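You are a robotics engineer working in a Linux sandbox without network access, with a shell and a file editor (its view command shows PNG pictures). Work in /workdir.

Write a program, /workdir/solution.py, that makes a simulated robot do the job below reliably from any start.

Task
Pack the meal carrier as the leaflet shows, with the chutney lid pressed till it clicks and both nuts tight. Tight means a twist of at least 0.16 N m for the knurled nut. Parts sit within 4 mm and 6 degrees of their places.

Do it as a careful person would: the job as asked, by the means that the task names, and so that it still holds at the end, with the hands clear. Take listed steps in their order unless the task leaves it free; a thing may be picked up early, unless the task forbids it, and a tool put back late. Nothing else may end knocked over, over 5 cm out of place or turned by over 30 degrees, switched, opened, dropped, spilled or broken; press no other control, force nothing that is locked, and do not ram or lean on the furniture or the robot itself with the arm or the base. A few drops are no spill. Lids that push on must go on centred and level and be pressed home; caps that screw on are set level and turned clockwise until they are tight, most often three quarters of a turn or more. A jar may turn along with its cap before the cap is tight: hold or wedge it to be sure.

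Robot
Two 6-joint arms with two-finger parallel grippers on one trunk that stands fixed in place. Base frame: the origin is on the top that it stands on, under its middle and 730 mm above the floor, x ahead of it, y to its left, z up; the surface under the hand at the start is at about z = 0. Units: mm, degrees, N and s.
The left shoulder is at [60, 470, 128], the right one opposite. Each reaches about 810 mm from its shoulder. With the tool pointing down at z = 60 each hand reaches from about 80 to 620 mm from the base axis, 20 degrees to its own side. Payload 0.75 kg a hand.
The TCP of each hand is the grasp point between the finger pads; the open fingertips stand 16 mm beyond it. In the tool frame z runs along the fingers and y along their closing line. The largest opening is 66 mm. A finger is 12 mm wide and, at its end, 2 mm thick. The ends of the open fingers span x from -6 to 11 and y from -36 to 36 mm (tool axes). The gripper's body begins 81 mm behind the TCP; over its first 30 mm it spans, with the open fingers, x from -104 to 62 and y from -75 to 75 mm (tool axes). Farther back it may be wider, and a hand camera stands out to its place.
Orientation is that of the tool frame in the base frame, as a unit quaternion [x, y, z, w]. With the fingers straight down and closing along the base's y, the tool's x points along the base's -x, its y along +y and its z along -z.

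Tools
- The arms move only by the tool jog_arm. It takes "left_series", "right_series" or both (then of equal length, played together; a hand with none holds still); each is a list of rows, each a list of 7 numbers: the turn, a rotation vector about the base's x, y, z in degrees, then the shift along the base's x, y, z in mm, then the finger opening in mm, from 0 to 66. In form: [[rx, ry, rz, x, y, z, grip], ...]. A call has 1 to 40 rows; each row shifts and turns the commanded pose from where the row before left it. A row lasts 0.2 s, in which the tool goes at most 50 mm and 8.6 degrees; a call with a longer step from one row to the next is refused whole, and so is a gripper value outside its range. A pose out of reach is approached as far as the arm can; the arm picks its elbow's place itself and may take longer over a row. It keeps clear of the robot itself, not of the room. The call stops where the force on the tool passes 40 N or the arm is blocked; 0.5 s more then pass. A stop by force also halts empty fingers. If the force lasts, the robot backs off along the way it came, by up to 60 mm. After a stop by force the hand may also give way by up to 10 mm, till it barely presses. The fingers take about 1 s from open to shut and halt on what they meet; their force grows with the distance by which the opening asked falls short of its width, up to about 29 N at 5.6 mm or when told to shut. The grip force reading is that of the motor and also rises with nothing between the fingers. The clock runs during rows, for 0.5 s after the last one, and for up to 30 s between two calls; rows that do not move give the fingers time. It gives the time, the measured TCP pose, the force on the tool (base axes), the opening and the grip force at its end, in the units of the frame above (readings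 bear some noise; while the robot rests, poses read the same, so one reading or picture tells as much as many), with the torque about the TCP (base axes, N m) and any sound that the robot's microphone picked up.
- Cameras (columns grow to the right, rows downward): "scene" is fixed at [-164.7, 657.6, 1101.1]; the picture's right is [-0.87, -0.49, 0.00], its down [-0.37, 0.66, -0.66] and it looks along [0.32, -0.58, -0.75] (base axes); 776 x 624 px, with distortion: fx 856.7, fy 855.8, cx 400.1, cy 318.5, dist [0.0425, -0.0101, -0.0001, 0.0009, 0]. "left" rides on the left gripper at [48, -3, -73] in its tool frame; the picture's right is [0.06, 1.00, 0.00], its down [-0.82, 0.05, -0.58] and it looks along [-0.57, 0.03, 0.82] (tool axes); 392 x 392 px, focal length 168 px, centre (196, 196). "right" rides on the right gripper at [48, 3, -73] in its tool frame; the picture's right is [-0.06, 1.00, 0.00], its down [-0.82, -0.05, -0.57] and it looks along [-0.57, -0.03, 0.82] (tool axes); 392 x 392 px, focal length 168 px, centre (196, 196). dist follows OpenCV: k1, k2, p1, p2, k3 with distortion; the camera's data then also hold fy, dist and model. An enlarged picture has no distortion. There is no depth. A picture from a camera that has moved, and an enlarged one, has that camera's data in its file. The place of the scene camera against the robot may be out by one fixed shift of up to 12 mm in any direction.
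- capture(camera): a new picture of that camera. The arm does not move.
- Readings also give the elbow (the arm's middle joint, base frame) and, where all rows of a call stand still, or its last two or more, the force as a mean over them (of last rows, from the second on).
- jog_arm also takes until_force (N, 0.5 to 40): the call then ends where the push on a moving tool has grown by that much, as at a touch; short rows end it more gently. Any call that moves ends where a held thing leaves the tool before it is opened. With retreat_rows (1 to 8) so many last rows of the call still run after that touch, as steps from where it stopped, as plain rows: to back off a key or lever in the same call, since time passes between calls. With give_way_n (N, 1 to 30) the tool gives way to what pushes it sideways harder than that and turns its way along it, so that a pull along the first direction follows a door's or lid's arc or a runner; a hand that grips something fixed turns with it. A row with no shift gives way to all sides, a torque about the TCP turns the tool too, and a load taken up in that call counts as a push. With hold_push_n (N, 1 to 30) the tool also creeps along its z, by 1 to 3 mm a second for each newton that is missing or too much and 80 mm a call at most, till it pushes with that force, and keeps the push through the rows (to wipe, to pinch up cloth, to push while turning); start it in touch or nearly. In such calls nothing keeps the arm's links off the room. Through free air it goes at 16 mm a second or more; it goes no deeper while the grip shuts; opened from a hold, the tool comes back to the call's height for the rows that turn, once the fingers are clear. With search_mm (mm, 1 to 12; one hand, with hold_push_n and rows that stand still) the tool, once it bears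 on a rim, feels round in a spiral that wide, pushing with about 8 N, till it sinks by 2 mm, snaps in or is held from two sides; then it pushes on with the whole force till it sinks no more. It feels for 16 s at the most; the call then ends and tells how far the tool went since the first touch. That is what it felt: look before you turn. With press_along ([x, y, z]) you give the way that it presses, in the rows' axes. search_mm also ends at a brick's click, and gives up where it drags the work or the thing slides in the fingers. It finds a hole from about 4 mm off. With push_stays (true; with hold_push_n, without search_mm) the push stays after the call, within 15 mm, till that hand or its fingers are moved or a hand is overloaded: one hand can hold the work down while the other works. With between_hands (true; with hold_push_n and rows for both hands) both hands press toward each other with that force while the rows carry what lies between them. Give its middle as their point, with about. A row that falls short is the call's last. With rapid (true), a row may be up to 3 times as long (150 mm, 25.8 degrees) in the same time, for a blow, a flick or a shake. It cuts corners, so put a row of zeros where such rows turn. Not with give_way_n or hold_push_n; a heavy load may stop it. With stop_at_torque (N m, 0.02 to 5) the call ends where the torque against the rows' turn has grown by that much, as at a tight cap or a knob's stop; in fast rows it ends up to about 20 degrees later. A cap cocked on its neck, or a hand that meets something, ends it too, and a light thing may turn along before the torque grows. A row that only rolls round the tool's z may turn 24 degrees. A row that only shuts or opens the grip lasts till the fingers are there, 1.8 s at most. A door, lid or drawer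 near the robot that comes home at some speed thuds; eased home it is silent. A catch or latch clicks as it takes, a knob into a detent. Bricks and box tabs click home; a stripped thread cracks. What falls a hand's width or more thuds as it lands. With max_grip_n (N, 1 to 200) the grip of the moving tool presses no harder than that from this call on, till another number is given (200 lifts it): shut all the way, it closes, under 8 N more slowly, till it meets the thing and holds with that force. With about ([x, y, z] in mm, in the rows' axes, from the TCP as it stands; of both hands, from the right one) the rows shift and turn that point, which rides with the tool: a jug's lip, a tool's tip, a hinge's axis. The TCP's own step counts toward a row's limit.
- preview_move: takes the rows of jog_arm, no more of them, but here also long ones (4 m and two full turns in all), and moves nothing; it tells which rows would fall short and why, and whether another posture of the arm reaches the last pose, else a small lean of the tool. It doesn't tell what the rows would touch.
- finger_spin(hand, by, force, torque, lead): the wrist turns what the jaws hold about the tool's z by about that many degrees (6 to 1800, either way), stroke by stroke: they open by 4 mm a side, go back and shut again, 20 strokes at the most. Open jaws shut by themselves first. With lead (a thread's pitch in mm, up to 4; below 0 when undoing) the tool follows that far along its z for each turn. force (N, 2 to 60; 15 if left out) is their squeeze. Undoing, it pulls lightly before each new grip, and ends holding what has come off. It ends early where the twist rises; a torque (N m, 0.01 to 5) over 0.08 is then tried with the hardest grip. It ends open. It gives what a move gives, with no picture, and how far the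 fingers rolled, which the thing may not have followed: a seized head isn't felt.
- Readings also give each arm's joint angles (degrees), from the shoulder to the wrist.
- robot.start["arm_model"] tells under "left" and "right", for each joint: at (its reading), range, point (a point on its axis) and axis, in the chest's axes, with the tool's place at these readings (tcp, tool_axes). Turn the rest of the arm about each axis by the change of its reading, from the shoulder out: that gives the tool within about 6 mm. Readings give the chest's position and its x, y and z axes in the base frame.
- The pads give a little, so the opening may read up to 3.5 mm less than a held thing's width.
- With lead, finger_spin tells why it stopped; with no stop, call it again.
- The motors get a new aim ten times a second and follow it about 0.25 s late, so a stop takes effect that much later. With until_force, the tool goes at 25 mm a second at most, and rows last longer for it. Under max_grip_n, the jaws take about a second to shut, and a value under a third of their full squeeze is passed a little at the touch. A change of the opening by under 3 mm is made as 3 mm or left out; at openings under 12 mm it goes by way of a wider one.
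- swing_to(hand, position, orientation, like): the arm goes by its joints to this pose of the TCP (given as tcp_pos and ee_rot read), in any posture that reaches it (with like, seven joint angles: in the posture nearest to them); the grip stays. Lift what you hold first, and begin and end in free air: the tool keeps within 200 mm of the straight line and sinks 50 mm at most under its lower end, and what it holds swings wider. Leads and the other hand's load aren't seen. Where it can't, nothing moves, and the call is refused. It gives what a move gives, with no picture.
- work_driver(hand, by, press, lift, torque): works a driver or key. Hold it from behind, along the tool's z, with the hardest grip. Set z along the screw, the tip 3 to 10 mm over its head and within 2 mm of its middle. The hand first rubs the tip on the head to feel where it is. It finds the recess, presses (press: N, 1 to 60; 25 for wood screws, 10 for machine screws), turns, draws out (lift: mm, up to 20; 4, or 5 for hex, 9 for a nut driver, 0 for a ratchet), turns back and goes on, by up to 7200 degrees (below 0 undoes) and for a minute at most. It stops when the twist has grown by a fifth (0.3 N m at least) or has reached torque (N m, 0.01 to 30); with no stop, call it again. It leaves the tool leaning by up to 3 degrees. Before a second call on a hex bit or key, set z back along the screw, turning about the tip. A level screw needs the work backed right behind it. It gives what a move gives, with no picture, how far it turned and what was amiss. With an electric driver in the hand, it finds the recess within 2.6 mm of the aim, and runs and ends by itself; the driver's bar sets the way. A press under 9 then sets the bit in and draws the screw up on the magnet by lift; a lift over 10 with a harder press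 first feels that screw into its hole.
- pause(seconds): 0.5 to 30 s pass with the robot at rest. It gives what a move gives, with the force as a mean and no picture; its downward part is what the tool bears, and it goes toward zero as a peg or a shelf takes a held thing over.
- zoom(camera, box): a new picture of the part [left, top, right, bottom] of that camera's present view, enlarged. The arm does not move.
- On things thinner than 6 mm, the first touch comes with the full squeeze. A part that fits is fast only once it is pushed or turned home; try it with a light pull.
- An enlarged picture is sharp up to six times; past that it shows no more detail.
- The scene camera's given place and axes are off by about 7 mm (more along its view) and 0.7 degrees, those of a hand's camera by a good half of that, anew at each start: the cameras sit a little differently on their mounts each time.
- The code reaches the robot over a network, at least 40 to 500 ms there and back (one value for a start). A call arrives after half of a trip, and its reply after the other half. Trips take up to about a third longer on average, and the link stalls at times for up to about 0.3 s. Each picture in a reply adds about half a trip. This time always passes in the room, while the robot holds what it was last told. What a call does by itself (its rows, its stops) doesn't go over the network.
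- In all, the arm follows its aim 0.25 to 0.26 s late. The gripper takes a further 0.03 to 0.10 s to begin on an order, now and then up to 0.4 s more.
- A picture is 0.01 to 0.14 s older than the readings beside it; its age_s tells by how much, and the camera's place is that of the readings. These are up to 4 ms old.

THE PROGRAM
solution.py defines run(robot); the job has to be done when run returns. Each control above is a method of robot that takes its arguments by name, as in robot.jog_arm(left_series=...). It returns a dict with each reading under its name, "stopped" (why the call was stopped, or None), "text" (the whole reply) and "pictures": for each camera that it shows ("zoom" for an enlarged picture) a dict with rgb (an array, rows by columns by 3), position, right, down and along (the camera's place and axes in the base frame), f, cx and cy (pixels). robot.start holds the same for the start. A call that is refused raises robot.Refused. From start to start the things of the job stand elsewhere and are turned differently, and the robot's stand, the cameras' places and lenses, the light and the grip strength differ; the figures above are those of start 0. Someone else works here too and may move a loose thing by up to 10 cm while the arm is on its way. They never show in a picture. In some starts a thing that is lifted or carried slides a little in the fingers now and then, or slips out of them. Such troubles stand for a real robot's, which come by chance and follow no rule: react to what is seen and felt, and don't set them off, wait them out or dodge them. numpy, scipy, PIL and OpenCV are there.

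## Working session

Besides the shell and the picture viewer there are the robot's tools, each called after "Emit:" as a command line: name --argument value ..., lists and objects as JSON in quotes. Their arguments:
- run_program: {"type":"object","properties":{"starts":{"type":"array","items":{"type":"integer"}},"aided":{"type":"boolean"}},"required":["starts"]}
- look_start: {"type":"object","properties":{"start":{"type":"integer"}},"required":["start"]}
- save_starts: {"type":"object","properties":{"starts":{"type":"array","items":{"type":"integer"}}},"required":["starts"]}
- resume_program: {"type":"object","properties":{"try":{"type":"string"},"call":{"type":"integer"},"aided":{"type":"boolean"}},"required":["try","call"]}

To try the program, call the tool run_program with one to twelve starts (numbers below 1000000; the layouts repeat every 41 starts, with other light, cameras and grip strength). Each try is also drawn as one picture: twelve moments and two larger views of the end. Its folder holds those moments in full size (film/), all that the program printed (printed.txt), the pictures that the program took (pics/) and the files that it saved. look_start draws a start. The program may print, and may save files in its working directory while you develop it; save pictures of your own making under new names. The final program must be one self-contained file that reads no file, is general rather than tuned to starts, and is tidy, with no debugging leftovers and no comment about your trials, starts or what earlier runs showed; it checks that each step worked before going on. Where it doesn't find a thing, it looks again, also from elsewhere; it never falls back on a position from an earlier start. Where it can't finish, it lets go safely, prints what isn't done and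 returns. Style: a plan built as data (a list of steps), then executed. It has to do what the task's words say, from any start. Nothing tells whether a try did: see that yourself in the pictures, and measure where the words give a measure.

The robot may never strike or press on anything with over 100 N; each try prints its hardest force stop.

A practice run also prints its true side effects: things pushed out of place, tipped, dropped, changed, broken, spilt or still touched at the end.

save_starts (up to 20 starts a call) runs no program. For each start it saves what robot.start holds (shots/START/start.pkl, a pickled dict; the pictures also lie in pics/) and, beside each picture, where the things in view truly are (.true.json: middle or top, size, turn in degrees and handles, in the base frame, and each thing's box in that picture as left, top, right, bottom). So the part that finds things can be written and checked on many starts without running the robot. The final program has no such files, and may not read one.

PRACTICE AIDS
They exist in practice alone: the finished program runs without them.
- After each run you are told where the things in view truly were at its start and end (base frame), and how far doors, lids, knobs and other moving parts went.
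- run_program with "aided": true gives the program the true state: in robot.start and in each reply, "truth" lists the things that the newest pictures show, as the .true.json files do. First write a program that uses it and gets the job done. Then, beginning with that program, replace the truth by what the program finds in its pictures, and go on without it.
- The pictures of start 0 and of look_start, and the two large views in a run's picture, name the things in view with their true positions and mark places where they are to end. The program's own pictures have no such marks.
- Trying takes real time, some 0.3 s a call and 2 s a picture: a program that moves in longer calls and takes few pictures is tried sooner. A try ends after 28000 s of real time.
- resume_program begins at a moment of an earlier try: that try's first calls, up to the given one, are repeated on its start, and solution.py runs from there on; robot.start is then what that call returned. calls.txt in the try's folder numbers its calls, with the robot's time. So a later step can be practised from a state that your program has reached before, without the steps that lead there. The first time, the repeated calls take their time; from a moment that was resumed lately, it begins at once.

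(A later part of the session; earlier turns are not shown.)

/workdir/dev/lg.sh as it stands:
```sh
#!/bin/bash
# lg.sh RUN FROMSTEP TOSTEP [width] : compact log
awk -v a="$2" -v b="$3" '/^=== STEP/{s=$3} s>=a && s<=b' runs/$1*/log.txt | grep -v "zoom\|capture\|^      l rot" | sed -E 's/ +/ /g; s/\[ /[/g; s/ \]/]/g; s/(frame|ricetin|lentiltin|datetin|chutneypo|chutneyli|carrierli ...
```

Emit:
run_program --starts '[64,43,47,70,102,103,104,105,106,107]' --aided true

```text
start 64: the program ran to its end; ended at 1279 s after 643 calls; force stops 0; side effects: none; picture: runs/031_start64/film.png
truly, at the start (base frame, mm): meal carrier frame middle [347.0, -62.0, 84.0], turned -81.0 degrees; rice meal tin middle [246.0, 247.0, 25.0], turned -86.0 degrees; lentil meal tin middle [244.0, -364.0, 25.0], turned -91.0 degrees; date meal tin middle [396.0, 258.0, 25.0], turned -86.0 degrees; chutney pot middle [325.0, 118.0, 17.0], turned -86.0 degrees; meal carrier lid middle [378.0, -367.0, 12.0], turned -91.0 degrees; carrying handle middle [472.0, -355.0, 28.0], turned -91.0 degrees; carrier spoon middle [430.0, 120.0, 67.0], turned -86.0 degrees; chutney lid middle [225.0, 111.0, 12.0], turned -86.0 degrees; knurled nut middle [251.0, -229.0, 12.0], turned -91.0 degrees; knurled nut middle [351.0, -232.0, 12.0], turned -91.0 degrees; carrier parts tray middle [339.0, -331.0, 6.0], turned -91.0 degrees; meal tin tray middle [323.0, 218.0, 17.0], turned -86.0 degrees; meal carrier leaflet middle [618.0, -85.0, 133.0], turned -91.0 degrees
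truly, at the end (base frame, mm): meal carrier frame middle [229.0, -29.0, 84.0], turned 177.0 degrees; rice meal tin middle [228.0, -43.0, 26.0], turned -3.0 degrees; lentil meal tin middle [229.0, -43.0, 68.0], turned 177.0 degrees; date meal tin middle [228.0, -43.0, 110.0], turned -2.0 degrees; chutney pot middle [229.0, -42.0, 106.0], turned -60.0 degrees; meal carrier lid middle [228.0, -43.0, 139.0], turned -2.0 degrees; carrying handle middle [229.0, -42.0, 171.0], turned 178.0 degrees; carrier spoon middle [232.0, 29.0, 68.0], turned 178.0 degrees; chutney lid middle [229.0, -42.0, 122.0], turned -57.0 degrees; knurled nut middle [300.0, -46.0, 160.0], turned -144.0 degrees; knurled nut middle [156.0, -40.0, 160.0], turned -158.0 degrees; meal tin tray middle [323.0, 218.0, 17.0], turned -86.0 degrees; carrier parts tray middle [339.0, -331.0, 6.0], turned -91.0 degrees; meal carrier leaflet middle [618.0, -85.0, 133.0], turned -91.0 degrees
put on handle: the right arm was stopped (stopped in row 5 (right hand): the held thing left the tool; the commanded pose is now the measured one)
The meal carrier is packed.
calls 643 pics 217 cpu 172

start 43: the program ran to its end; ended at 1163 s after 635 calls; force stops 0; side effects: none; picture: runs/031_start43/film.png
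truly, at the start (base frame, mm): meal carrier frame middle [339.0, -50.0, 84.0], turned -98.0 degrees; rice meal tin middle [248.0, 254.0, 25.0], turned -91.0 degrees; lentil meal tin middle [246.0, -359.0, 25.0], turned -92.0 degrees; date meal tin middle [398.0, 253.0, 25.0], turned -91.0 degrees; chutney pot middle [317.0, 118.0, 17.0], turned -91.0 degrees; meal carrier lid middle [380.0, -365.0, 12.0], turned -92.0 degrees; carrying handle middle [475.0, -353.0, 28.0], turned -92.0 degrees; carrier spoon middle [422.0, 112.0, 67.0], turned -91.0 degrees; chutney lid middle [217.0, 119.0, 12.0], turned -91.0 degrees; knurled nut middle [255.0, -225.0, 12.0], turned -92.0 degrees; knurled nut middle [355.0, -228.0, 12.0], turned -92.0 degrees; carrier parts tray middle [342.0, -328.0, 6.0], turned -92.0 degrees; meal tin tray middle [323.0, 218.0, 17.0], turned -91.0 degrees; meal carrier leaflet middle [623.0, -23.0, 133.0], turned -89.0 degrees
truly, at the end (base frame, mm): meal carrier frame middle [226.0, -30.0, 84.0], turned 177.0 degrees; rice meal tin middle [225.0, -44.0, 26.0], turned -2.0 degrees; lentil meal tin middle [225.0, -43.0, 68.0], turned 177.0 degrees; date meal tin middle [225.0, -44.0, 110.0], turned -2.0 degrees; meal carrier lid middle [226.0, -43.0, 139.0], turned -3.0 degrees; carrying handle middle [226.0, -43.0, 171.0], turned 178.0 degrees; carrier spoon middle [228.0, 29.0, 68.0], turned 177.0 degrees; knurled nut middle [297.0, -47.0, 160.0], turned 173.0 degrees; knurled nut middle [154.0, -41.0, 160.0], turned -146.0 degrees; meal tin tray middle [323.0, 218.0, 17.0], turned -91.0 degrees; carrier parts tray middle [342.0, -328.0, 6.0], turned -92.0 degrees
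The meal carrier is packed.
calls 635 pics 223 cpu 182

start 47: the program ran to its end; ended at 1096 s after 620 calls; force stops 0; side effects: none; picture: runs/031_start47/film.png
truly, at the start (base frame, mm): meal carrier frame middle [360.0, -66.0, 84.0], turned -91.0 degrees; rice meal tin middle [243.0, 245.0, 25.0], turned -84.0 degrees; lentil meal tin middle [244.0, -370.0, 25.0], turned -88.0 degrees; date meal tin middle [392.0, 261.0, 25.0], turned -84.0 degrees; chutney pot middle [327.0, 118.0, 17.0], turned -84.0 degrees; meal carrier lid middle [378.0, -366.0, 12.0], turned -88.0 degrees; carrying handle middle [471.0, -349.0, 28.0], turned -88.0 degrees; carrier spoon middle [432.0, 124.0, 67.0], turned -84.0 degrees; chutney lid middle [227.0, 107.0, 12.0], turned -84.0 degrees; knurled nut middle [244.0, -235.0, 12.0], turned -88.0 degrees; knurled nut middle [344.0, -232.0, 12.0], turned -88.0 degrees; meal tin tray middle [321.0, 218.0, 17.0], turned -84.0 degrees; carrier parts tray middle [337.0, -332.0, 6.0], turned -88.0 degrees; meal carrier leaflet middle [631.0, -45.0, 133.0], turned -89.0 degrees
truly, at the end (base frame, mm): meal carrier frame middle [212.0, -20.0, 84.0], turned -180.0 degrees; rice meal tin middle [211.0, -33.0, 26.0], turned 1.0 degrees; lentil meal tin middle [211.0, -35.0, 68.0], turned -180.0 degrees; date meal tin middle [212.0, -34.0, 110.0], turned 0.0 degrees; meal carrier lid middle [213.0, -34.0, 139.0], turned 0.0 degrees; carrying handle middle [212.0, -33.0, 171.0], turned -179.0 degrees; carrier spoon middle [211.0, 39.0, 68.0], turned 178.0 degrees; knurled nut middle [140.0, -34.0, 160.0], turned -139.0 degrees; knurled nut middle [284.0, -34.0, 160.0], turned -139.0 degrees; meal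 tin tray middle [321.0, 218.0, 17.0], turned -84.0 degrees; carrier parts tray middle [337.0, -332.0, 6.0], turned -88.0 degrees
The meal carrier is packed.
calls 620 pics 211 cpu 173

start 70: the program ran to its end; ended at 1034 s after 608 calls; force stops 0; side effects: none; picture: runs/031_start70/film.png
truly, at the start (base frame, mm): meal carrier frame middle [372.0, -59.0, 84.0], turned -112.0 degrees; rice meal tin middle [262.0, 245.0, 25.0], turned -92.0 degrees; lentil meal tin middle [246.0, -375.0, 25.0], turned -90.0 degrees; date meal tin middle [412.0, 241.0, 25.0], turned -92.0 degrees; chutney pot middle [328.0, 109.0, 17.0], turned -92.0 degrees; meal carrier lid middle [380.0, -375.0, 12.0], turned -90.0 degrees; carrying handle middle [474.0, -360.0, 28.0], turned -90.0 degrees; carrier spoon middle [433.0, 101.0, 67.0], turned -92.0 degrees; chutney lid middle [228.0, 111.0, 12.0], turned -92.0 degrees; knurled nut middle [250.0, -240.0, 12.0], turned -90.0 degrees; knurled nut middle [350.0, -240.0, 12.0], turned -90.0 degrees; carrier parts tray middle [340.0, -340.0, 6.0], turned -90.0 degrees; meal tin tray middle [336.0, 208.0, 17.0], turned -92.0 degrees; meal carrier leaflet middle [612.0, -77.0, 133.0], turned -89.0 degrees
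truly, at the end (base frame, mm): meal carrier frame middle [226.0, -33.0, 84.0], turned -179.0 degrees; rice meal tin middle [226.0, -46.0, 26.0], turned 2.0 degrees; lentil meal tin middle [227.0, -46.0, 68.0], turned -178.0 degrees; date meal tin middle [227.0, -47.0, 110.0], turned 1.0 degrees; meal carrier lid middle [226.0, -48.0, 139.0], turned 1.0 degrees; carrying handle middle [227.0, -47.0, 171.0], turned -178.0 degrees; carrier spoon middle [225.0, 25.0, 68.0], turned 180.0 degrees; knurled nut middle [299.0, -45.0, 160.0], turned -138.0 degrees; knurled nut middle [155.0, -49.0, 160.0], turned -139.0 degrees; meal tin tray middle [336.0, 208.0, 17.0], turned -92.0 degrees; carrier parts tray middle [340.0, -340.0, 6.0], turned -90.0 degrees; meal carrier leaflet middle [612.0, -77.0, 133.0], turned -89.0 degrees
The meal carrier is packed.
calls 608 pics 209 cpu 170

start 102: the program ran to its end; ended at 1005 s after 591 calls; force stops 0; side effects: none; picture: runs/031_start102/film.png
truly, at the start (base frame, mm): meal carrier frame middle [354.0, -68.0, 84.0], turned -82.0 degrees; rice meal tin middle [241.0, 234.0, 25.0], turned -87.0 degrees; lentil meal tin middle [231.0, -366.0, 25.0], turned -95.0 degrees; date meal tin middle [391.0, 242.0, 25.0], turned -87.0 degrees; chutney pot middle [318.0, 103.0, 17.0], turned -87.0 degrees; meal carrier lid middle [365.0, -377.0, 12.0], turned -95.0 degrees; carrying handle middle [460.0, -370.0, 28.0], turned -95.0 degrees; carrier spoon middle [423.0, 103.0, 67.0], turned -87.0 degrees; chutney lid middle [218.0, 97.0, 12.0], turned -87.0 degrees; knurled nut middle [247.0, -232.0, 12.0], turned -95.0 degrees; knurled nut middle [346.0, -240.0, 12.0], turned -95.0 degrees; meal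 tin tray middle [318.0, 203.0, 17.0], turned -87.0 degrees; carrier parts tray middle [328.0, -339.0, 6.0], turned -95.0 degrees; meal carrier leaflet middle [629.0, -30.0, 133.0], turned -92.0 degrees
truly, at the end (base frame, mm): meal carrier frame middle [225.0, -32.0, 84.0], turned 179.0 degrees; rice meal tin middle [225.0, -45.0, 26.0], turned -1.0 degrees; lentil meal tin middle [224.0, -45.0, 68.0], turned 179.0 degrees; date meal tin middle [224.0, -46.0, 110.0], turned -1.0 degrees; meal carrier lid middle [223.0, -47.0, 139.0], turned -1.0 degrees; carrying handle middle [225.0, -46.0, 171.0], turned 179.0 degrees; carrier spoon middle [226.0, 26.0, 68.0], turned 180.0 degrees; knurled nut middle [297.0, -47.0, 160.0], turned -148.0 degrees; knurled nut middle [153.0, -44.0, 160.0], turned -147.0 degrees; meal tin tray middle [318.0, 203.0, 17.0], turned -87.0 degrees; carrier parts tray middle [328.0, -339.0, 6.0], turned -95.0 degrees
The meal carrier is packed.
calls 591 pics 211 cpu 173

start 103: the program ran to its end; ended at 1119 s after 624 calls; force stops 0; side effects: none; picture: runs/031_start103/film.png
truly, at the start (base frame, mm): meal carrier frame middle [369.0, -50.0, 84.0], turned -105.0 degrees; rice meal tin middle [251.0, 248.0, 25.0], turned -91.0 degrees; lentil meal tin middle [248.0, -351.0, 25.0], turned -91.0 degrees; date meal tin middle [401.0, 245.0, 25.0], turned -91.0 degrees; chutney pot middle [318.0, 112.0, 17.0], turned -91.0 degrees; meal carrier lid middle [382.0, -353.0, 12.0], turned -91.0 degrees; carrying handle middle [476.0, -339.0, 28.0], turned -91.0 degrees; carrier spoon middle [423.0, 104.0, 67.0], turned -91.0 degrees; chutney lid middle [218.0, 114.0, 12.0], turned -91.0 degrees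; knurled nut middle [254.0, -216.0, 12.0], turned -91.0 degrees; knurled nut middle [354.0, -218.0, 12.0], turned -91.0 degrees; carrier parts tray middle [342.0, -317.0, 6.0], turned -91.0 degrees; meal tin tray middle [325.0, 212.0, 17.0], turned -91.0 degrees; meal carrier leaflet middle [634.0, -59.0, 133.0], turned -90.0 degrees
truly, at the end (base frame, mm): meal carrier frame middle [235.0, -29.0, 84.0], turned -179.0 degrees; rice meal tin middle [235.0, -42.0, 26.0], turned 0.0 degrees; lentil meal tin middle [235.0, -42.0, 68.0], turned -180.0 degrees; date meal tin middle [234.0, -44.0, 110.0], turned 1.0 degrees; meal carrier lid middle [236.0, -43.0, 139.0], turned 1.0 degrees; carrying handle middle [234.0, -42.0, 171.0], turned -180.0 degrees; carrier spoon middle [235.0, 30.0, 68.0], turned -180.0 degrees; knurled nut middle [307.0, -42.0, 160.0], turned -139.0 degrees; knurled nut middle [163.0, -43.0, 160.0], turned -142.0 degrees; meal tin tray middle [325.0, 212.0, 17.0], turned -91.0 degrees; carrier parts tray middle [342.0, -317.0, 6.0], turned -91.0 degrees
The meal carrier is packed.
calls 624 pics 221 cpu 185

start 104: the program ran to its end; ended at 992 s after 512 calls; force stops 3, the hardest at 49 N; side effects: none; picture: runs/031_start104/film.png
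truly, at the start (base frame, mm): meal carrier frame middle [357.0, -62.0, 84.0], turned -98.0 degrees; rice meal tin middle [241.0, 246.0, 25.0], turned -92.0 degrees; lentil meal tin middle [241.0, -356.0, 25.0], turned -91.0 degrees; date meal tin middle [391.0, 239.0, 25.0], turned -92.0 degrees; chutney pot middle [305.0, 108.0, 17.0], turned -92.0 degrees; meal carrier lid middle [375.0, -359.0, 12.0], turned -91.0 degrees; carrying handle middle [470.0, -346.0, 28.0], turned -91.0 degrees; carrier spoon middle [410.0, 98.0, 67.0], turned -92.0 degrees; chutney lid middle [205.0, 112.0, 12.0], turned -92.0 degrees; knurled nut middle [248.0, -222.0, 12.0], turned -91.0 degrees; knurled nut middle [348.0, -223.0, 12.0], turned -91.0 degrees; meal tin tray middle [314.0, 207.0, 17.0], turned -92.0 degrees; carrier parts tray middle [336.0, -323.0, 6.0], turned -91.0 degrees; meal carrier leaflet middle [624.0, -56.0, 133.0], turned -87.0 degrees
truly, at the end (base frame, mm): meal carrier frame middle [264.0, -43.0, 84.0], turned -165.0 degrees; rice meal tin middle [267.0, -54.0, 26.0], turned 15.0 degrees; lentil meal tin middle [268.0, -54.0, 68.0], turned -165.0 degrees; date meal tin middle [268.0, -56.0, 110.0], turned 15.0 degrees; chutney pot middle [268.0, -56.0, 106.0], turned -60.0 degrees; meal carrier lid middle [267.0, -56.0, 139.0], turned 15.0 degrees; carrying handle middle [267.0, -57.0, 171.0], turned -165.0 degrees; carrier spoon middle [410.0, 98.0, 67.0], turned -92.0 degrees; chutney lid middle [268.0, -56.0, 122.0], turned -56.0 degrees; knurled nut middle [337.0, -37.0, 160.0], turned -133.0 degrees; meal tin tray middle [314.0, 207.0, 17.0], turned -92.0 degrees; meal carrier leaflet middle [624.0, -56.0, 133.0], turned -87.0 degrees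; carrier parts tray middle [336.0, -323.0, 6.0], turned -91.0 degrees
screw down first nut: the first nut is not where it was expected
screw down first nut: the right arm was stopped (stopped in row 8 (right hand): the force on the tool passed its limit at 40 N (the readings are from after the stop); the commanded pose is now the measured one)
screw down first nut: the right arm was stopped (stopped in row 10 (right hand): the force on the tool passed its limit at 42 N (the readings are from after the stop); the commanded pose is now the measured one)
screw down first nut: the right arm was stopped (stopped in row 6 (right hand): the force on the tool passed its limit at 49 N (the readings are from after the stop); the commanded pose is now the measured one)
Not done: screw down first nut; put on second nut; screw down second nut; put on spoon
calls 512 pics 187 cpu 179

start 105: the program ran to its end; ended at 1067 s after 629 calls; force stops 0; side effects: none; picture: runs/031_start105/film.png
truly, at the start (base frame, mm): meal carrier frame middle [347.0, -62.0, 84.0], turned -81.0 degrees; rice meal tin middle [246.0, 247.0, 25.0], turned -86.0 degrees; lentil meal tin middle [244.0, -364.0, 25.0], turned -91.0 degrees; date meal tin middle [396.0, 258.0, 25.0], turned -86.0 degrees; chutney pot middle [325.0, 118.0, 17.0], turned -86.0 degrees; meal carrier lid middle [378.0, -367.0, 12.0], turned -91.0 degrees; carrying handle middle [472.0, -355.0, 28.0], turned -91.0 degrees; carrier spoon middle [430.0, 120.0, 67.0], turned -86.0 degrees; chutney lid middle [225.0, 111.0, 12.0], turned -86.0 degrees; knurled nut middle [251.0, -229.0, 12.0], turned -91.0 degrees; knurled nut middle [351.0, -232.0, 12.0], turned -91.0 degrees; meal tin tray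 middle [323.0, 218.0, 17.0], turned -86.0 degrees; carrier parts tray middle [339.0, -331.0, 6.0], turned -91.0 degrees; meal carrier leaflet middle [618.0, -85.0, 133.0], turned -91.0 degrees
truly, at the end (base frame, mm): meal carrier frame middle [229.0, -27.0, 84.0], turned 180.0 degrees; rice meal tin middle [229.0, -41.0, 26.0], turned -1.0 degrees; lentil meal tin middle [229.0, -42.0, 68.0], turned 179.0 degrees; date meal tin middle [229.0, -40.0, 110.0], turned 0.0 degrees; meal carrier lid middle [229.0, -41.0, 139.0], turned 0.0 degrees; carrying handle middle [229.0, -41.0, 171.0], turned 180.0 degrees; carrier spoon middle [229.0, 33.0, 68.0], turned 178.0 degrees; knurled nut middle [301.0, -41.0, 160.0], turned -79.0 degrees; knurled nut middle [157.0, -40.0, 160.0], turned -142.0 degrees; meal tin tray middle [323.0, 218.0, 17.0], turned -86.0 degrees; carrier parts tray middle [339.0, -331.0, 6.0], turned -91.0 degrees; meal carrier leaflet middle [618.0, -85.0, 133.0], turned -91.0 degrees
The meal carrier is packed.
calls 629 pics 224 cpu 180

start 106: the program ran to its end; ended at 1200 s after 642 calls; force stops 0; side effects: none; picture: runs/031_start106/film.png
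truly, at the start (base frame, mm): meal carrier frame middle [355.0, -66.0, 84.0], turned -70.0 degrees; rice meal tin middle [263.0, 245.0, 25.0], turned -93.0 degrees; lentil meal tin middle [246.0, -375.0, 25.0], turned -90.0 degrees; date meal tin middle [413.0, 237.0, 25.0], turned -93.0 degrees; chutney pot middle [326.0, 107.0, 17.0], turned -93.0 degrees; meal carrier lid middle [380.0, -375.0, 12.0], turned -90.0 degrees; carrying handle middle [474.0, -360.0, 28.0], turned -90.0 degrees; carrier spoon middle [430.0, 96.0, 67.0], turned -93.0 degrees; chutney lid middle [226.0, 112.0, 12.0], turned -93.0 degrees; knurled nut middle [250.0, -240.0, 12.0], turned -90.0 degrees; knurled nut middle [350.0, -240.0, 12.0], turned -90.0 degrees; carrier parts tray middle [340.0, -340.0, 6.0], turned -90.0 degrees; meal tin tray middle [336.0, 206.0, 17.0], turned -93.0 degrees; meal carrier leaflet middle [620.0, -39.0, 133.0], turned -88.0 degrees
truly, at the end (base frame, mm): meal carrier frame middle [226.0, -25.0, 84.0], turned -179.0 degrees; rice meal tin middle [225.0, -38.0, 26.0], turned 1.0 degrees; lentil meal tin middle [226.0, -40.0, 68.0], turned -179.0 degrees; date meal tin middle [226.0, -39.0, 110.0], turned 1.0 degrees; meal carrier lid middle [226.0, -38.0, 139.0], turned 1.0 degrees; carrying handle middle [226.0, -37.0, 171.0], turned -179.0 degrees; carrier spoon middle [227.0, 34.0, 68.0], turned 178.0 degrees; knurled nut middle [154.0, -40.0, 160.0], turned -152.0 degrees; knurled nut middle [298.0, -38.0, 160.0], turned -141.0 degrees; meal tin tray middle [336.0, 206.0, 17.0], turned -93.0 degrees; carrier parts tray middle [340.0, -340.0, 6.0], turned -90.0 degrees
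put on lentil tin: the right arm was stopped (stopped in row 5 (right hand): the held thing left the tool; the commanded pose is now the measured one)
The meal carrier is packed.
calls 642 pics 220 cpu 180

start 107: the program ran to its end; ended at 1026 s after 607 calls; force stops 0; side effects: none; picture: runs/031_start107/film.png
truly, at the start (base frame, mm): meal carrier frame middle [354.0, -67.0, 84.0], turned -105.0 degrees; rice meal tin middle [268.0, 239.0, 25.0], turned -93.0 degrees; lentil meal tin middle [246.0, -375.0, 25.0], turned -90.0 degrees; date meal tin middle [418.0, 232.0, 25.0], turned -93.0 degrees; chutney pot middle [332.0, 101.0, 17.0], turned -93.0 degrees; meal carrier lid middle [380.0, -375.0, 12.0], turned -90.0 degrees; carrying handle middle [474.0, -360.0, 28.0], turned -90.0 degrees; carrier spoon middle [436.0, 91.0, 67.0], turned -93.0 degrees; chutney lid middle [232.0, 106.0, 12.0], turned -93.0 degrees; knurled nut middle [250.0, -240.0, 12.0], turned -90.0 degrees; knurled nut middle [350.0, -240.0, 12.0], turned -90.0 degrees; meal tin tray middle [342.0, 201.0, 17.0], turned -93.0 degrees; meal carrier leaflet middle [623.0, -69.0, 133.0], turned -90.0 degrees; carrier parts tray middle [340.0, -340.0, 6.0], turned -90.0 degrees
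truly, at the end (base frame, mm): meal carrier frame middle [240.0, -41.0, 84.0], turned 178.0 degrees; rice meal tin middle [239.0, -54.0, 26.0], turned -1.0 degrees; lentil meal tin middle [240.0, -53.0, 68.0], turned 178.0 degrees; date meal tin middle [239.0, -54.0, 110.0], turned -2.0 degrees; meal carrier lid middle [241.0, -55.0, 139.0], turned -2.0 degrees; carrying handle middle [239.0, -54.0, 171.0], turned 178.0 degrees; carrier spoon middle [242.0, 18.0, 68.0], turned 178.0 degrees; knurled nut middle [312.0, -56.0, 160.0], turned -143.0 degrees; knurled nut middle [168.0, -52.0, 160.0], turned -143.0 degrees; meal tin tray middle [342.0, 201.0, 17.0], turned -93.0 degrees; carrier parts tray middle [340.0, -340.0, 6.0], turned -90.0 degrees; meal carrier leaflet middle [623.0, -69.0, 133.0], turned -90.0 degrees
The meal carrier is packed.
calls 607 pics 211 cpu 169
```

```bash
cd /workdir; dev/lg.sh 031_start104 11 12 210 | tail -130
```

```text
 #403 t=779 r 7 {'max_grip_n': 12, 'stop_at_torque': 0.15} [302, -40.7, 177.3] F [-0.6, -0.8, 1.5] w 26.7 10.5 [0.03, 0.05, 0.01]
 #404 t=781 r 7 {'max_grip_n': 200} [300.7, -39.6, 178.1] F [-1.3, -3.7, -0.2] w 35.6 0.1 [0.04, -0.05, 0.02]
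watch first nut [-72. 0.3 154.8] tilt [0.1 0.3] yaw 179.8 | l:fr.84/410 l:ri.87/204 l:le.90/247 l:da.85/227 l:lid.86/296 l:ha.92/341 l:firstnut.93/35 r:fr.92/73 r:ri.93/37 r:le.94/44 r:da.78/97 r:lid.97/180 r:h
 truth [-72. -0.6 155.] tilt 0 yaw 49.0
 #407 t=784 r 4 [301.4, -40.4, 172.6] F [0.8, 0.5, 1.1] w 35.6 0.1 
 #408 t=786 r 4 [302.4, -39.3, 173] F [1, 1, 0.4] w 35.6 0.1 
 #409 t=788 r 4 [301.5, -39.7, 173.2] F [-0.3, -0.7, -0.6] w 35.6 0.2 
reach 3 calls within 0.8 miss [0.2 0.1 -0.3 2.1] lean 0.9
 #410 t=790 r 7 {'max_grip_n': 12, 'stop_at_torque': 0.15} [301.4, -40.3, 173.2] F [-0.8, -1.5, 0.4] w 26.7 10.1 [0.07, 0.01, 0.02]
 #411 t=793 r 7 {'max_grip_n': 200} [301.5, -39.3, 174.6] F [1.3, 2.3, 0.8] w 36.6 0.0 [-0.03, -0.01, -0.01]
 #412 t=796 r 7 {'max_grip_n': 12, 'stop_at_torque': 0.15} [302.8, -41, 174.6] F [-0.7, -3.2, 0.6] w 26.7 10.2 [0.01, 0.09, 0]
 #413 t=798 r 7 {'max_grip_n': 200} [301, -39, 174.6] F [1.2, 3.9, 1.1] w 35.6 0.0 [-0.07, 0.02, 0.02]
 #414 t=801 r 7 {'max_grip_n': 12, 'stop_at_torque': 0.15} [302.3, -40.7, 173.6] F [-2, -2.4, 0.2] w 26.7 10.1 [0.11, -0.01, 0.02]
 #415 t=804 r 7 {'max_grip_n': 200} [301.3, -39.7, 175] F [-1.1, -2, -2] w 35.6 0.1 [0.09, -0.1, -0.02]
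 #416 t=806 r 7 {'max_grip_n': 12, 'stop_at_torque': 0.15} [301.8, -40.1, 174.6] F [2.5, 3.5, 4.8] w 26.7 10.6 [-0.1, 0.11, 0]
 #417 t=809 r 7 {'max_grip_n': 200} [301.5, -38.8, 177.6] F [1.3, 1.5, 1.1] w 36.6 0.1 [-0.06, 0.08, 0.01]
watch first nut [-71.9 0.3 153.6] tilt [-0.1 0.2] yaw 179.8 | l:fr.86/412 l:ri.89/203 l:le.89/247 l:da.86/227 l:lid.85/296 l:ha.94/337 l:firstnut.90/37 r:fr.92/76 r:ri.85/33 r:le.91/40 r:da.87/91 r:lid.96/182 r
 truth [-71.8 0.7 154.] tilt 0 yaw -72.0
 #420 t=812 r 4 [300.9, -41.7, 172.4] F [-2.2, -5.2, -1.8] w 36.6 0.0 
 #421 t=813 r 3 [302.1, -39.2, 172.9] F [1, 0.9, 1.2] w 36.6 0.2 
 #422 t=815 r 3 [301.4, -40.9, 172.5] F [-1.2, -4.2, -1] w 36.6 0.1 
 #423 t=816 r 3 [302.2, -39.3, 172.2] F [0.4, 1.4, 0.6] w 36.6 0.1 
 #424 t=818 r 3 [301.9, -41.1, 172.2] F [-2.4, -3.6, -0.7] w 36.6 0.0 
 #425 t=819 r 3 [302.8, -39.4, 171.2] F [2, 2.9, 2.3] w 36.6 0.0 
 #426 t=820 r 3 [301.9, -40.2, 170.9] F [-1.7, -1, 0.2] w 36.6 0.0 
reach 7 calls within 0.8 miss [-0.2 0.3 -0.2 3.4] lean 1.6
 #427 t=826 r 22 {'max_grip_n': 12, 'stop_at_torque': 0.08} [301.8, -40.5, 170.4] F [2.1, 3, 2.5] w 26.7 10.2 [-0.05, 0.14, 0.06]
 #428 t=828 r 7 {'max_grip_n': 200} [303.8, -41.3, 169.3] F [-0.4, -2, -0.2] w 37.0 0.2 [0.07, 0, -0.01]
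 #429 t=836 r 21 {'max_grip_n': 12, 'stop_at_torque': 0.08} [311.3, -48.1, 169] F [2.7, -0.2, 3.4] w 26.7 10.6 [-0.09, 0.17, 0.05]
 #430 t=839 r 7 {'max_grip_n': 200} [306, -41.3, 170.1] F [2.6, 2.7, -0.3] w 38.4 4.0 [0.08, 0.05, -0.18]
 #431 t=841 r 21 {'max_grip_n': 12, 'stop_at_torque': 0.08} [317.9, -47.8, 169.9] F [-1.2, -0.5, -1.9] w 24.2 9.3 STOP stopped in row 4 (right hand): the torque grew by the amount asked; the commanded pose is n
 #432 t=842 r 2 {'max_grip_n': 200} [317.2, -48.3, 170] F [1.9, 0.2, -0.9] w 36.1 0.1 [-0.03, 0.01, 0.03]
watch first nut [-74. -0. 166.1] tilt [-0.9 -0.1] yaw 179.8 | l:fr.84/398 l:ri.88/200 l:le.91/235 l:da.87/210 l:lid.83/278 l:ha.36/319 l:firstnut.57/7 r:fr.72/67 r:ri.56/36 r:le.79/56 r:da.67/98 r:lid.49/252 r:
 truth [-72.5 -0.6 153.] tilt 0 yaw 119.0
 #435 t=849 r 7 [308.5, -60.2, 173.5] F [-0.2, 0.5, -0.3] w 36.1 0.1 
reach 1 calls within 0.8 miss [-0.4 0. -0.3 0.1] lean 0.1
 #436 t=852 r 7 {'max_grip_n': 12, 'stop_at_torque': 0.15} [303.8, -58.2, 174.4] F [-1.5, -3.4, -0.9] w 23.7 10.8 [0.2, -0.04, 0.04]
 #437 t=855 r 7 {'max_grip_n': 200} [311.1, -60.7, 171.8] F [3.4, 5.2, 3.3] w 37.3 4.0 [-0.05, 0.14, -0.31]
 #438 t=858 r 7 {'max_grip_n': 12, 'stop_at_torque': 0.15} [305.7, -59.9, 173] F [-2, -1.7, -0.8] w 0.0 17.3 STOP stopped in row 5 (right hand): the held thing left the tool; the commanded pose is now the measu
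 #439 t=860 r 4 {'max_grip_n': 200} [300.1, -55.5, 175.2] F [-0.6, 2.1, -0.8] w 37.3 3.0 [0.09, -0.11, -0.32]
watch first nut [-80.2 -6. 172.2] tilt [0.6 0.7] yaw 179.4 | l:fr.38/423 l:ri.62/212 l:le.67/232 l:da.58/220 l:lid.63/289 l:ha.34/337 l:firstnut.14/4 r:fr.20/87 r:ri.33/31 r:le.24/62 r:da.16/134 r:lid.31/217 r:
 truth [-71.5 1. 154.] tilt 1 yaw 40.0
 #442 t=867 r 8 [320.2, -50, 171] F [0.4, 2.6, 2] w 36.1 0.4 
 #443 t=869 r 5 [320.6, -48.5, 170.9] F [-0.4, -0.7, -1.3] w 36.1 0.7 
 #444 t=870 r 4 [320.5, -48.5, 170.6] F [0.6, 1.9, -0.3] w 36.1 0.2 
 #445 t=872 r 5 [318.5, -47, 170.9] F [3.4, 4.4, 2.1] w 36.1 0.1 
 #446 t=874 r 4 [317.4, -46.1, 171] F [1.6, 4.2, 1.3] w 36.1 0.0 
 #447 t=875 r 4 [318.1, -47.4, 170.2] F [1.9, 3, 0.8] w 36.1 0.1 
 #448 t=877 r 3 [317.5, -47.5, 170.3] F [-1.2, -1, 0.3] w 36.1 0.2 
reach 7 calls within 0.8 miss [0.1 -0. 0.7 4.3] lean 0.9
 #449 t=879 r 7 {'max_grip_n': 12, 'stop_at_torque': 0.15} [315, -48.2, 169.6] F [-3.7, -5.1, -0.9] w 25.5 8.0 STOP stopped in row 4 (right hand): the torque grew by the amount asked; the commanded pose is now 
 #450 t=880 r 2 {'max_grip_n': 200} [315.6, -47, 169.5] F [-0.6, -1.8, -1.7] w 36.1 0.1 [0.03, -0.08, -0.01]
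watch first nut [-78.4 -6.7 170.7] tilt [0.2 -0.2] yaw 179.5 | l:fr.56/435 l:ri.52/209 l:le.76/239 l:da.80/228 l:lid.65/296 l:ha.90/367 l:firstnut.33/49 r:fr.24/80 r:ri.23/43 r:le.22/64 r:da.18/108 r:lid.40/185
 truth [-71.8 -0.7 153.] tilt 0 yaw 37.0
 #453 t=886 r 5 [319.3, -44.1, 170.1] F [-1.7, -1.9, -0.8] w 36.1 0.0 
 #454 t=888 r 4 [319.7, -42.2, 171.3] F [1, 1.3, -0.3] w 36.1 0.0 
 #455 t=889 r 4 [319, -43.1, 172.1] F [1.2, 2.4, 0.6] w 36.1 0.1 
reach 3 calls within 0.8 miss [0. -0.1 0.2 1.5] lean 0.0
 #456 t=891 r 7 {'max_grip_n': 12, 'stop_at_torque': 0.15} [318.8, -44.4, 171.3] F [1, -0.2, 2.1] w 25.3 8.0 STOP stopped in row 3 (right hand): the torque grew by the amount asked; the commanded pose is now th
 #457 t=892 r 2 {'max_grip_n': 200} [317.7, -43.7, 171.6] F [-0.1, 1.2, 0.8] w 36.1 0.0 [-0.08, 0.03, -0.04]
watch first nut [-78.6 -5.1 173.4] tilt [-0.4 0.8] yaw 179.4 | l:fr.81/443 l:ri.88/217 l:le.90/247 l:da.80/225 l:lid.84/294 l:ha.88/371 l:firstnut.38/33 r:fr.15/82 r:ri.35/37 r:le.37/52 r:da.23/113 r:lid.35/195
 truth [-71.8 0.2 153.] tilt 0 yaw 35.0
 #460 t=898 r 5 [325.7, -37.6, 170.2] F [2.7, 5.9, 2] w 36.1 0.1 
 #461 t=899 r 5 [322.8, -39.2, 170.7] F [-2.5, -3.4, -1] w 36.1 0.1 
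 #462 t=901 r 4 [322.9, -37.8, 172] F [-0.6, -1.5, -1.4] w 36.1 0.0 
reach 3 calls within 0.8 miss [0.1 -0.2 -0.7 1.4] lean 0.7
 #463 t=903 r 7 {'max_grip_n': 12, 'stop_at_torque': 0.15} [323.5, -38, 172.6] F [-0.5, -1.9, -0.5] w 27.6 12.1 STOP stopped in row 3 (right hand): the torque grew by the amount asked; the commanded pose is now
 #464 t=904 r 2 {'max_grip_n': 200} [322.7, -36.8, 171.8] F [-0.3, 0.8, 0.3] w 36.1 0.2 [0.06, -0.05, 0]
watch first nut [-80.3 -6.1 172.] tilt [-0.8 0.7] yaw 179.3 | l:fr.82/439 l:ri.88/215 l:le.91/253 l:da.87/187 l:lid.85/296 l:ha.91/372 l:firstnut.31/36 r:fr.21/77 r:ri.22/35 r:le.35/48 r:da.18/95 r:lid.41/211 r
 truth [-71.8 0.2 153.] tilt 0 yaw 35.0
 #467 t=909 r 3 [323.3, -39.9, 173.3] F [-0.5, 0.7, 0.5] w 36.1 0.1 
 #468 t=910 r 3 [322.7, -38.3, 173.6] F [-2.9, -4.8, -1.1] w 36.1 0.0 
reach 2 calls within 0.8 miss [-0.1 0.2 -0.1 -0.4] lean 0.9
 #469 t=912 r 7 {'max_grip_n': 12, 'stop_at_torque': 0.15} [322.8, -39.5, 173.2] F [0.7, 0.6, 5.1] w 26.0 8.6 STOP stopped in row 3 (right hand): the torque grew by the amount asked; the commanded pose is now t
 #470 t=913 r 2 {'max_grip_n': 200} [322.8, -39.5, 173.3] F [-0.8, -2.4, -0.7] w 35.9 0.0 [-0.05, -0.01, -0.05]
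watch first nut [-79.4 -3.4 174.] tilt [-1.5 0.6] yaw 179.3 | l:fr.85/439 l:ri.88/214 l:le.90/260 l:da.83/160 l:lid.85/302 l:ha.90/374 l:firstnut.33/31 r:fr.21/79 r:ri.24/40 r:le.26/48 r:da.24/106 r:lid.37/214 
 truth [-72.1 0.1 153.] tilt 0 yaw 33.0
 #473 t=918 r 5 [325.8, -34.2, 173.5] F [1.9, 4.2, 2.1] w 35.9 0.2 
 #474 t=920 r 3 [325, -35.4, 174.7] F [-3.3, -5.2, -1.6] w 35.9 0.0 
reach 2 calls within 0.8 miss [0.1 0.3 0.1 -1.2] lean 1.0
 #475 t=922 r 7 {'max_grip_n': 12, 'stop_at_torque': 0.15} [325, -35.7, 174.4] F [-0.4, 1.7, 2.7] w 26.0 8.9 STOP stopped in row 3 (right hand): the torque grew by the amount asked; the commanded pose is now th
 #476 t=923 r 2 {'max_grip_n': 200} [324.7, -35.4, 174.4] F [-2.1, -2.6, -0.5] w 35.9 0.0 [-0.05, -0.03, 0.01]
watch first nut [-78.2 -6.4 176.1] tilt [0.1 -0.3] yaw 179.3 | l:fr.84/431 l:ri.87/213 l:le.89/251 l:da.86/167 l:lid.82/276 l:ha.89/371 l:firstnut.23/46 r:fr.20/75 r:ri.36/18 r:le.38/35 r:da.18/91 r:lid.43/208 
 truth [-71.7 -0.6 153.] tilt 0 yaw 33.0
 #479 t=928 r 4 [328.8, -30.9, 171.8] F [-2.2, -4.1, -2.4] w 35.9 0.2 
 #480 t=930 r 3 [328.5, -30.5, 174.1] F [1.9, 1.4, 0.9] w 35.9 0.0 
 #481 t=931 r 3 [327.9, -30.8, 174.7] F [0.8, 1.3, 0.8] w 35.9 0.0 
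reach 3 calls within 0.8 miss [0.1 -0.2 -0.1 -1.2] lean 0.2
 #482 t=933 r 7 {'max_grip_n': 12, 'stop_at_torque': 0.15} [325, -30.8, 174.4] F [1.2, 0.8, 6.1] w 26.2 8.5 STOP stopped in row 4 (right hand): the torque grew by the amount asked; the commanded pose is now the
 #483 t=934 r 3 {'max_grip_n': 200} [325.7, -31.4, 176.8] F [-4.3, -5.8, -2.4] w 36.1 0.1 [0.08, -0.06, 0]
watch first nut [-75.4 -0.2 178.8] tilt [-0.3 0.2] yaw 179.2 | l:fr.81/432 l:ri.85/211 l:le.92/249 l:da.86/185 l:lid.86/277 l:ha.88/373 l:firstnut.40/24 r:fr.14/64 r:ri.29/16 r:le.50/29 r:da.35/89 r:lid.31/215 
 truth [-71.9 0.1 153.] tilt 0 yaw 32.0
 #486 t=940 r 4 [330.6, -27.6, 167.1] F [2.9, 3, 1.6] w 36.1 0.1 
 #487 t=941 r 4 [328.8, -28.8, 173.4] F [1.5, 2.8, 1.4] w 36.1 0.0 
reach 2 calls within 0.8 miss [-0.1 -0.1 0.5 -0.6] lean 0.1
 #488 t=946 r 7 {'max_grip_n': 12, 'stop_at_torque': 0.15} [323.3, -23.2, 177.8] F [1.9, 3.4, 1.1] w 0.0 17.3 STOP stopped in row 7 (right hand): the held thing left the tool; the commanded pose is now the meas
 #489 t=949 r 7 {'max_grip_n': 200} [315.1, -21.9, 181.9] F [-7.8, -10.4, -0.6] w 35.6 0.0 [0.04, 0, -0.11]
watch first nut [-78.2 -2.8 178.8] tilt [-1.2 -1.9] yaw 179.2 | l:fr.82/442 l:ri.88/220 l:le.90/257 l:da.89/231 l:lid.82/306 l:ha.79/367 l:firstnut.32/83 r:fr.28/25 r:ri.22/10 r:le.54/16 r:da.26/72 r:lid.39/198
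 truth [-78.4 -5. 156.] tilt 6 yaw 32.0
TROUBLE Lost('the first nut is not where it was expected')
RECOVER
 #492 t=956 r 9 [322.1, -21.8, 215.4] F [-2.7, -3.5, -2.6] w 36.1 0.1 
=== STEP 12 screw down first nut from call 492 cpu 173 wall 1928 rss 315
 #493 t=957 swi r 0 {'hand': 'right', 'position': [322.1, -21.8, 215.4], 'orientation': [-0.519, 0.854, -0.03, -0.011], 'like': [60.6, 43.6, 0, 24.8, -2.7, 114.4, -3.1]} [321.9, -21.7, 209.6] F [-1.3, -3.2, -0.
 #494 t=959 r 6 [323.5, -14.7, 184.6] F [-5.7, -10.5, 19.1] w 40.0 0.7 
watch first nut [-70.9 -4.1 156.3] tilt [-0.4 0.9] yaw 179.8 | l:fr.81/418 l:ri.85/218 l:le.86/260 l:da.82/226 l:lid.86/292 l:ha.89/352 l:firstnut.80/79 r:fr.15/72 r:ri.16/34 r:le.18/42 r:da.21/107 r:lid.35/209
 truth [-73.5 -2.2 154.] tilt 2 yaw 32.0
 #497 t=964 r 10 [327.3, -9.4, 185.1] F [0.5, 2.7, 1.3] w 40.0 0.2 STOP stopped in row 8 (right hand): the force on the tool passed its limit at 40 N (the readings are from after the stop); the commanded pose i
TROUBLE Trouble('the right arm was stopped (stopped in row 8 (right hand): the force on the tool passed its limit at 40 N (the readings are from after the stop); the commanded pose is now the measured one)')
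RECOVER
 #498 t=967 r 9 [327.6, -8.6, 221.1] F [-0.5, -0.6, -1.2] w 40.0 0.1 ['stops so far: 1, the hardest at 40 N'] 
=== STEP 12 screw down first nut from call 498 cpu 175 wall 1959 rss 315
 #499 t=968 swi r 0 {'hand': 'right', 'position': [327.6, -8.6, 221.1], 'orientation': [-0.604, 0.796, 0, 0.037], 'like': [60.5, 39.4, 0, 31.4, -1.8, 105.3, -14.4]} [327.2, -8.7, 213.5] F [-3.6, -7.1, -2.5] w 4
 #500 t=970 r 5 [324.6, -9.9, 184.3] F [-1, -4.5, 17.4] w 40.2 0.3 ['stops so far: 1, the hardest at 40 N'] 
watch first nut [-71.9 -0.8 153.6] tilt [-0.4 -0.1] yaw 179.9 | l:fr.81/418 l:ri.84/211 l:le.88/259 l:da.87/225 l:lid.83/283 l:ha.92/348 l:firstnut.78/79 r:fr.17/80 r:ri.16/39 r:le.09/54 r:da.18/123 r:lid.37/21
 truth [-71.8 0.8 153.] tilt 0 yaw 31.0
 #503 t=975 r 10 [326.8, -6.9, 184.5] F [2.1, 2.4, 1] w 40.0 0.1 STOP stopped in row 10 (right hand): the force on the tool passed its limit at 42 N (the readings are from after the stop); the commanded pose is
TROUBLE Trouble('the right arm was stopped (stopped in row 10 (right hand): the force on the tool passed its limit at 42 N (the readings are from after the stop); the commanded pose is now the measured one)')
RECOVER
 #504 t=978 r 9 [327.1, -6.7, 226.5] F [-3.7, -6.6, -2.5] w 40.0 0.0 ['stops so far: 2, the hardest at 42 N'] 
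=== STEP 12 screw down first nut from call 504 cpu 178 wall 1985 rss 315
 #505 t=979 swi r 0 {'hand': 'right', 'position': [327.1, -6.7, 226.5], 'orientation': [-0.599, 0.8, 0, 0.041], 'like': [60.7, 40.3, 0, 28.7, -1.9, 106.6, -13.6]} [327.3, -6.7, 221] F [0.5, 2, 0.7] w 40.0 0.1 [
 #506 t=980 r 5 [320.2, -4.8, 174.5] F [-1.2, -3.3, 11.3] w 40.0 0.0 ['stops so far: 2, the hardest at 42 N'] 
watch first nut [-71.9 -0.8 153.] tilt [-0.3 0.] yaw 179.8 | l:fr.85/424 l:ri.86/209 l:le.87/265 l:da.83/224 l:lid.85/287 l:ha.82/349 l:firstnut.74/79 r:fr.09/56 r:ri.13/16 r:le.10/20 r:da.16/72 r:lid.21/201 r:
 truth [-71.8 0.8 153.] tilt 0 yaw 32.0
 #509 t=985 r 8 [317.8, -3.5, 164.7] F [3.7, 8.4, 20.8] w 40.7 1.8 ['stops so far: 2, the hardest at 42 N'] 
 #510 t=987 r 7 [317.9, -3.9, 164.5] F [4.8, 11.2, 27.3] w 40.7 1.6 ['stops so far: 2, the hardest at 42 N'] 
 #511 t=989 r 7 [318.3, -3.9, 164.9] F [2.8, 3.9, 6.6] w 39.8 0.1 STOP stopped in row 6 (right hand): the force on the tool passed its limit at 49 N (the readings are from after the stop); the commanded pose is
TROUBLE Trouble('the right arm was stopped (stopped in row 6 (right hand): the force on the tool passed its limit at 49 N (the readings are from after the stop); the commanded pose is now the measured one)')
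 #512 t=992 r 9 [318.6, -4.1, 203.6] F [-3, -5.5, -3.2] w 40.0 0.1 ['stops so far: 3, the hardest at 49 N'] 
```

```bash
cd /workdir && grep -n "#42[6-9] \|#43[0-2] " runs/031_start104/log.txt | cut -c1-400; dev/lg.sh 031_start104 12 12 200 | head -40; cat dev/show.py; python dev/show.py 031_start104 4 1 418 419 433 434 440 441 495 496
```

```text
748: #426 t=820 jog r 3  [301.9, -40.2, 170.9] F [-1.7, -1.0, 0.2] w 36.6 0.0   
750: #427 t=826 jog r 22 {'max_grip_n': 12, 'stop_at_torque': 0.08} [301.8, -40.5, 170.4] F [2.1, 3.0, 2.5] w 26.7 10.2   [-0.05, 0.14, 0.06]
751: #428 t=828 jog r 7 {'max_grip_n': 200} [303.8, -41.3, 169.3] F [-0.4, -2.0, -0.2] w 37.0 0.2   [0.07, 0.0, -0.01]
752: #429 t=836 jog r 21 {'max_grip_n': 12, 'stop_at_torque': 0.08} [311.3, -48.1, 169.0] F [2.7, -0.2, 3.4] w 26.7 10.6   [-0.09, 0.17, 0.05]
753: #430 t=839 jog r 7 {'max_grip_n': 200} [306.0, -41.3, 170.1] F [2.6, 2.7, -0.3] w 38.4 4.0   [0.08, 0.05, -0.18]
754: #431 t=841 jog r 21 {'max_grip_n': 12, 'stop_at_torque': 0.08} [317.9, -47.8, 169.9] F [-1.2, -0.5, -1.9] w 24.2 9.3 STOP stopped in row 4 (right hand): the torque grew by the amount asked; the commanded pose is now the measured one ['stopped in row 4 (right hand): the torque grew by the amount asked; the commanded pose is now the measured one'] [0.07, -0.1, -0.04]
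755: #432 t=842 jog r 2 {'max_grip_n': 200} [317.2, -48.3, 170.0] F [1.9, 0.2, -0.9] w 36.1 0.1   [-0.03, 0.01, 0.03]
=== STEP 12 screw down first nut from call 362 cpu 138 wall 1386 rss 315
 #363 t=691 swi r 0 {'hand': 'right', 'position': [225.9, -200.5, 275.5], 'orientation': [0.677, -0.654, -0.239, -0.237], 'like': [40.2, -26.2, 0, 115, 32.3, 67.5, -58.2]} [226.1, -201, 273.9] F [0.3,
 #364 t=696 r 19 [300.1, -38.1, 195.8] F [2.1, 2.9, 1] w 40.0 0.1 
watch first nut [-72.1 0.5 158.8] tilt [-0. -0.] yaw 179.9 | l:fr.85/411 l:ri.89/205 l:le.91/249 l:da.90/226 l:lid.87/290 l:ha.94/351 l:firstnut.97/65 r:fr.92/66 r:ri.90/29 r:le.88/36 r:da.81/89 r:lid
 truth [-71.8 -0.3 159.] tilt 0 yaw 30.0
 #367 t=699 r 4 [301.3, -38.9, 189.1] F [2.2, 4.2, 1.5] w 40.0 0.0 
 #368 t=701 r 5 [301.2, -38.2, 188.4] F [3.1, 5.9, 1.9] w 40.0 0.0 
 #369 t=702 r 5 [301.3, -38.1, 192] F [-0.2, 0.9, -0.4] w 40.0 0.1 
reach 3 calls within 1.5 miss [-0.1 -0.2 -0.8 1.4] lean 1.8
watch first nut [-72.2 0.5 158.8] tilt [0.4 0.] yaw 179.9 | l:fr.86/409 l:ri.88/203 l:le.91/246 l:da.87/226 l:lid.86/291 l:ha.93/352 l:firstnut.96/61 r:fr.95/67 r:ri.85/33 r:le.90/41 r:da.85/92 r:lid.
 truth [-71.8 -0.3 159.] tilt 0 yaw 30.0
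 #372 t=706 r 6 [300.9, -38.6, 175.1] F [2.6, 3.6, 0.7] w 40.0 0.0 
 #373 t=708 r 5 [301.4, -38.5, 176.5] F [0.4, 0.6, -0.9] w 40.0 0.1 
 #374 t=710 r 4 [300.7, -38, 177] F [3.2, 4.2, 1.6] w 40.0 0.0 
 #375 t=711 r 4 [301.2, -39.7, 177.3] F [-0.8, -1.7, -1.7] w 40.0 0.0 
 #376 t=712 r 3 [301.1, -37.7, 176.5] F [2.9, 3.4, 2.1] w 40.0 0.0 
 #377 t=714 r 3 [301, -39, 176.5] F [-0.9, -0.2, -0.7] w 40.0 0.0 
reach 6 calls within 0.8 miss [0.2 0.1 0.5 2.9] lean 0.5
 #378 t=717 r 7 {'max_grip_n': 12, 'stop_at_torque': 0.15} [300.9, -38.7, 176.2] F [-0.4, -0.4, 0.7] w 27.4 10.2 [0.1, 0.03, 0.03]
 #379 t=719 r 7 {'max_grip_n': 200} [301, -38.5, 177.7] F [-2.2, -1.7, -1] w 36.3 0.1 [0.09, -0.01, -0.02]
 #380 t=722 r 7 {'max_grip_n': 12, 'stop_at_torque': 0.15} [301.4, -39.2, 177.4] F [-0.7, -1.9, -0.3] w 27.4 10.6 [0.01, 0.02, 0.02]
 #381 t=724 r 7 {'max_grip_n': 200} [301.6, -39.5, 177.1] F [-1.6, -0.9, 0.3] w 36.3 0.0 [0.1, 0.02, 0.01]
 #382 t=727 r 7 {'max_grip_n': 12, 'stop_at_torque': 0.15} [301.4, -39.5, 176.7] F [2.4, 0.7, 1.5] w 27.4 11.0 [-0.08, 0.04, 0.02]
 #383 t=730 r 7 {'max_grip_n': 200} [301.4, -39, 177.2] F [1.7, 3.2, 0.7] w 36.3 0.0 [-0.05, 0.05, 0.03]
 #384 t=733 r 7 {'max_grip_n': 12, 'stop_at_torque': 0.15} [301.3, -39.3, 177] F [-0.7, -3.2, -1.4] w 27.1 10.7 [-0.04, 0.03, 0.03]
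 #385 t=735 r 7 {'max_grip_n': 200} [301, -39.6, 176.6] F [0, 0.9, -0.2] w 36.1 0.2 [-0.06, 0.06, -0.02]
 #386 t=738 r 7 {'max_grip_n': 12, 'stop_at_torque': 0.15} [301.3, -39.3, 176.5] F [-0.8, -2.3, 0.1] w 27.1 10.1 [0.08, 0.02, 0.05]
 #387 t=740 r 7 {'max_grip_n': 200} [301.1, -39, 177.7] F [-1.9, -1.7, -0.6] w 36.1 0.2 [0.06, 0, -0.01]
 #388 t=743 r 7 {'max_grip_n': 12, 'stop_at_torque': 0.15} [301.2, -39.6, 177.5] F [-0.5, 0.5, -0.7] w 27.1 9.9 [0.03, 0.02, 0.06]
 #389 t=745 r 7 {'max_grip_n': 200} [301.3, -39.8, 178.5] F [-0.9, -2.9, -0.2] w 36.1 0.1 [0.04, 0.01, 0]
watch first nut [-72. 0.5 156.9] tilt [-0.2 0.1] yaw 179.8 | l:fr.84/409 l:ri.88/201 l:le.89/245 l:da.90/227 l:lid.85/291 l:ha.94/343 l:firstnut.98/34 r:fr.95/72 r:ri.78/38 r:le.91/50 r:da.73/105 r:li
 truth [-71.8 0.7 157.] tilt 0 yaw 39.0
 #392 t=748 r 3 [301, -39.8, 178.5] F [-2.5, -3.7, -2] w 36.1 0.0 
reach 1 calls within 0.8 miss [-0.1 -0.2 0.1 -1.] lean 0.4
 #393 t=751 r 7 {'max_grip_n': 12, 'stop_at_torque': 0.15} [300.7, -38.7, 178.2] F [2.1, 3.2, 1.4] w 26.7 10.9 [-0.1, 0.14, 0.07]
 #394 t=754 r 7 {'max_grip_n': 200} [300.1, -39.2, 178.2] F [-1.1, -2.9, -1.3] w 36.6 0.1 [0.11, -0.06, 0]
 #395 t=757 r 7 {'max_grip_n': 12, 'stop_at_torque': 0.15} [301.5, -39.9, 177.4] F [2.6, 3, 4.1] w 26.7 10.4 [-0.08, 0.14, 0.04]
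 #396 t=760 r 7 {'max_grip_n': 200} [300.4, -39.8, 177.4] F [-1.3, -1.1, -2] w 36.6 0.2 [0.01, -0.03, 0.01]
 #397 t=763 r 7 {'max_grip_n': 12, 'stop_at_torque': 0.15} [301.1, -39.5, 177.3] F [2.3, 1.1, 0.8] w 26.7 10.5 [-0.05, 0.11, 0.03]
 #398 t=765 r 7 {'max_grip_n': 200} [300.9, -39.3, 176.5] F [1.3, 2.6, 0.9] w 36.6 0.1 [0, -0.03, 0.01]
import sys;sys.path.insert(0,'/workdir/dev')
from lib import *
def records(d):
    f=open(d+'/views.pkl','rb')
    while True:
        try: e=pickle.load(f)
        except Exception: return
        yield from (e if isinstance(e,list) else [e])
def load(run,only=None):
    d=glob.glob(f'/workdir/runs/{run}*')[0] if not os.path.exists(run) else run
    out={}
    for e in records(d):
        if only is not None and e['n'] not in only: continue
        v=View(dict(rgb=cv2.imdecode(e['png'],-1),f=e['f'],cx=e['cx'],cy=e['cy']),e['pose'],e['angles'])
        v.clear=np.unpackbits(e['clear'])[:v.clear.size].reshape(v.clear.shape)
        v.e=e;v.parts=[Part(n,T,k) for n,k,T,_,_ in e['fit']];out[e['n']]=v
    return out
if __name__=='__main__':
    V=load(sys.argv[1],[int(a.rstrip('r')) for a in sys.argv[4:]]);cols=int(sys.argv[2]);scale=float(sys.argv[3]);ims=[]
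    for a in sys.argv[4:]:
        raw=a.endswith('r');v=V[int(a.rstrip('r'))]
        im=overlay(v,[] if raw else v.parts,scale);cv2.putText(im,a+v.e['side'][0],(4,16),0,.55,(255,0,255),2);ims.append(im)
    montage(ims,'/tmp/m.png',cols)
```

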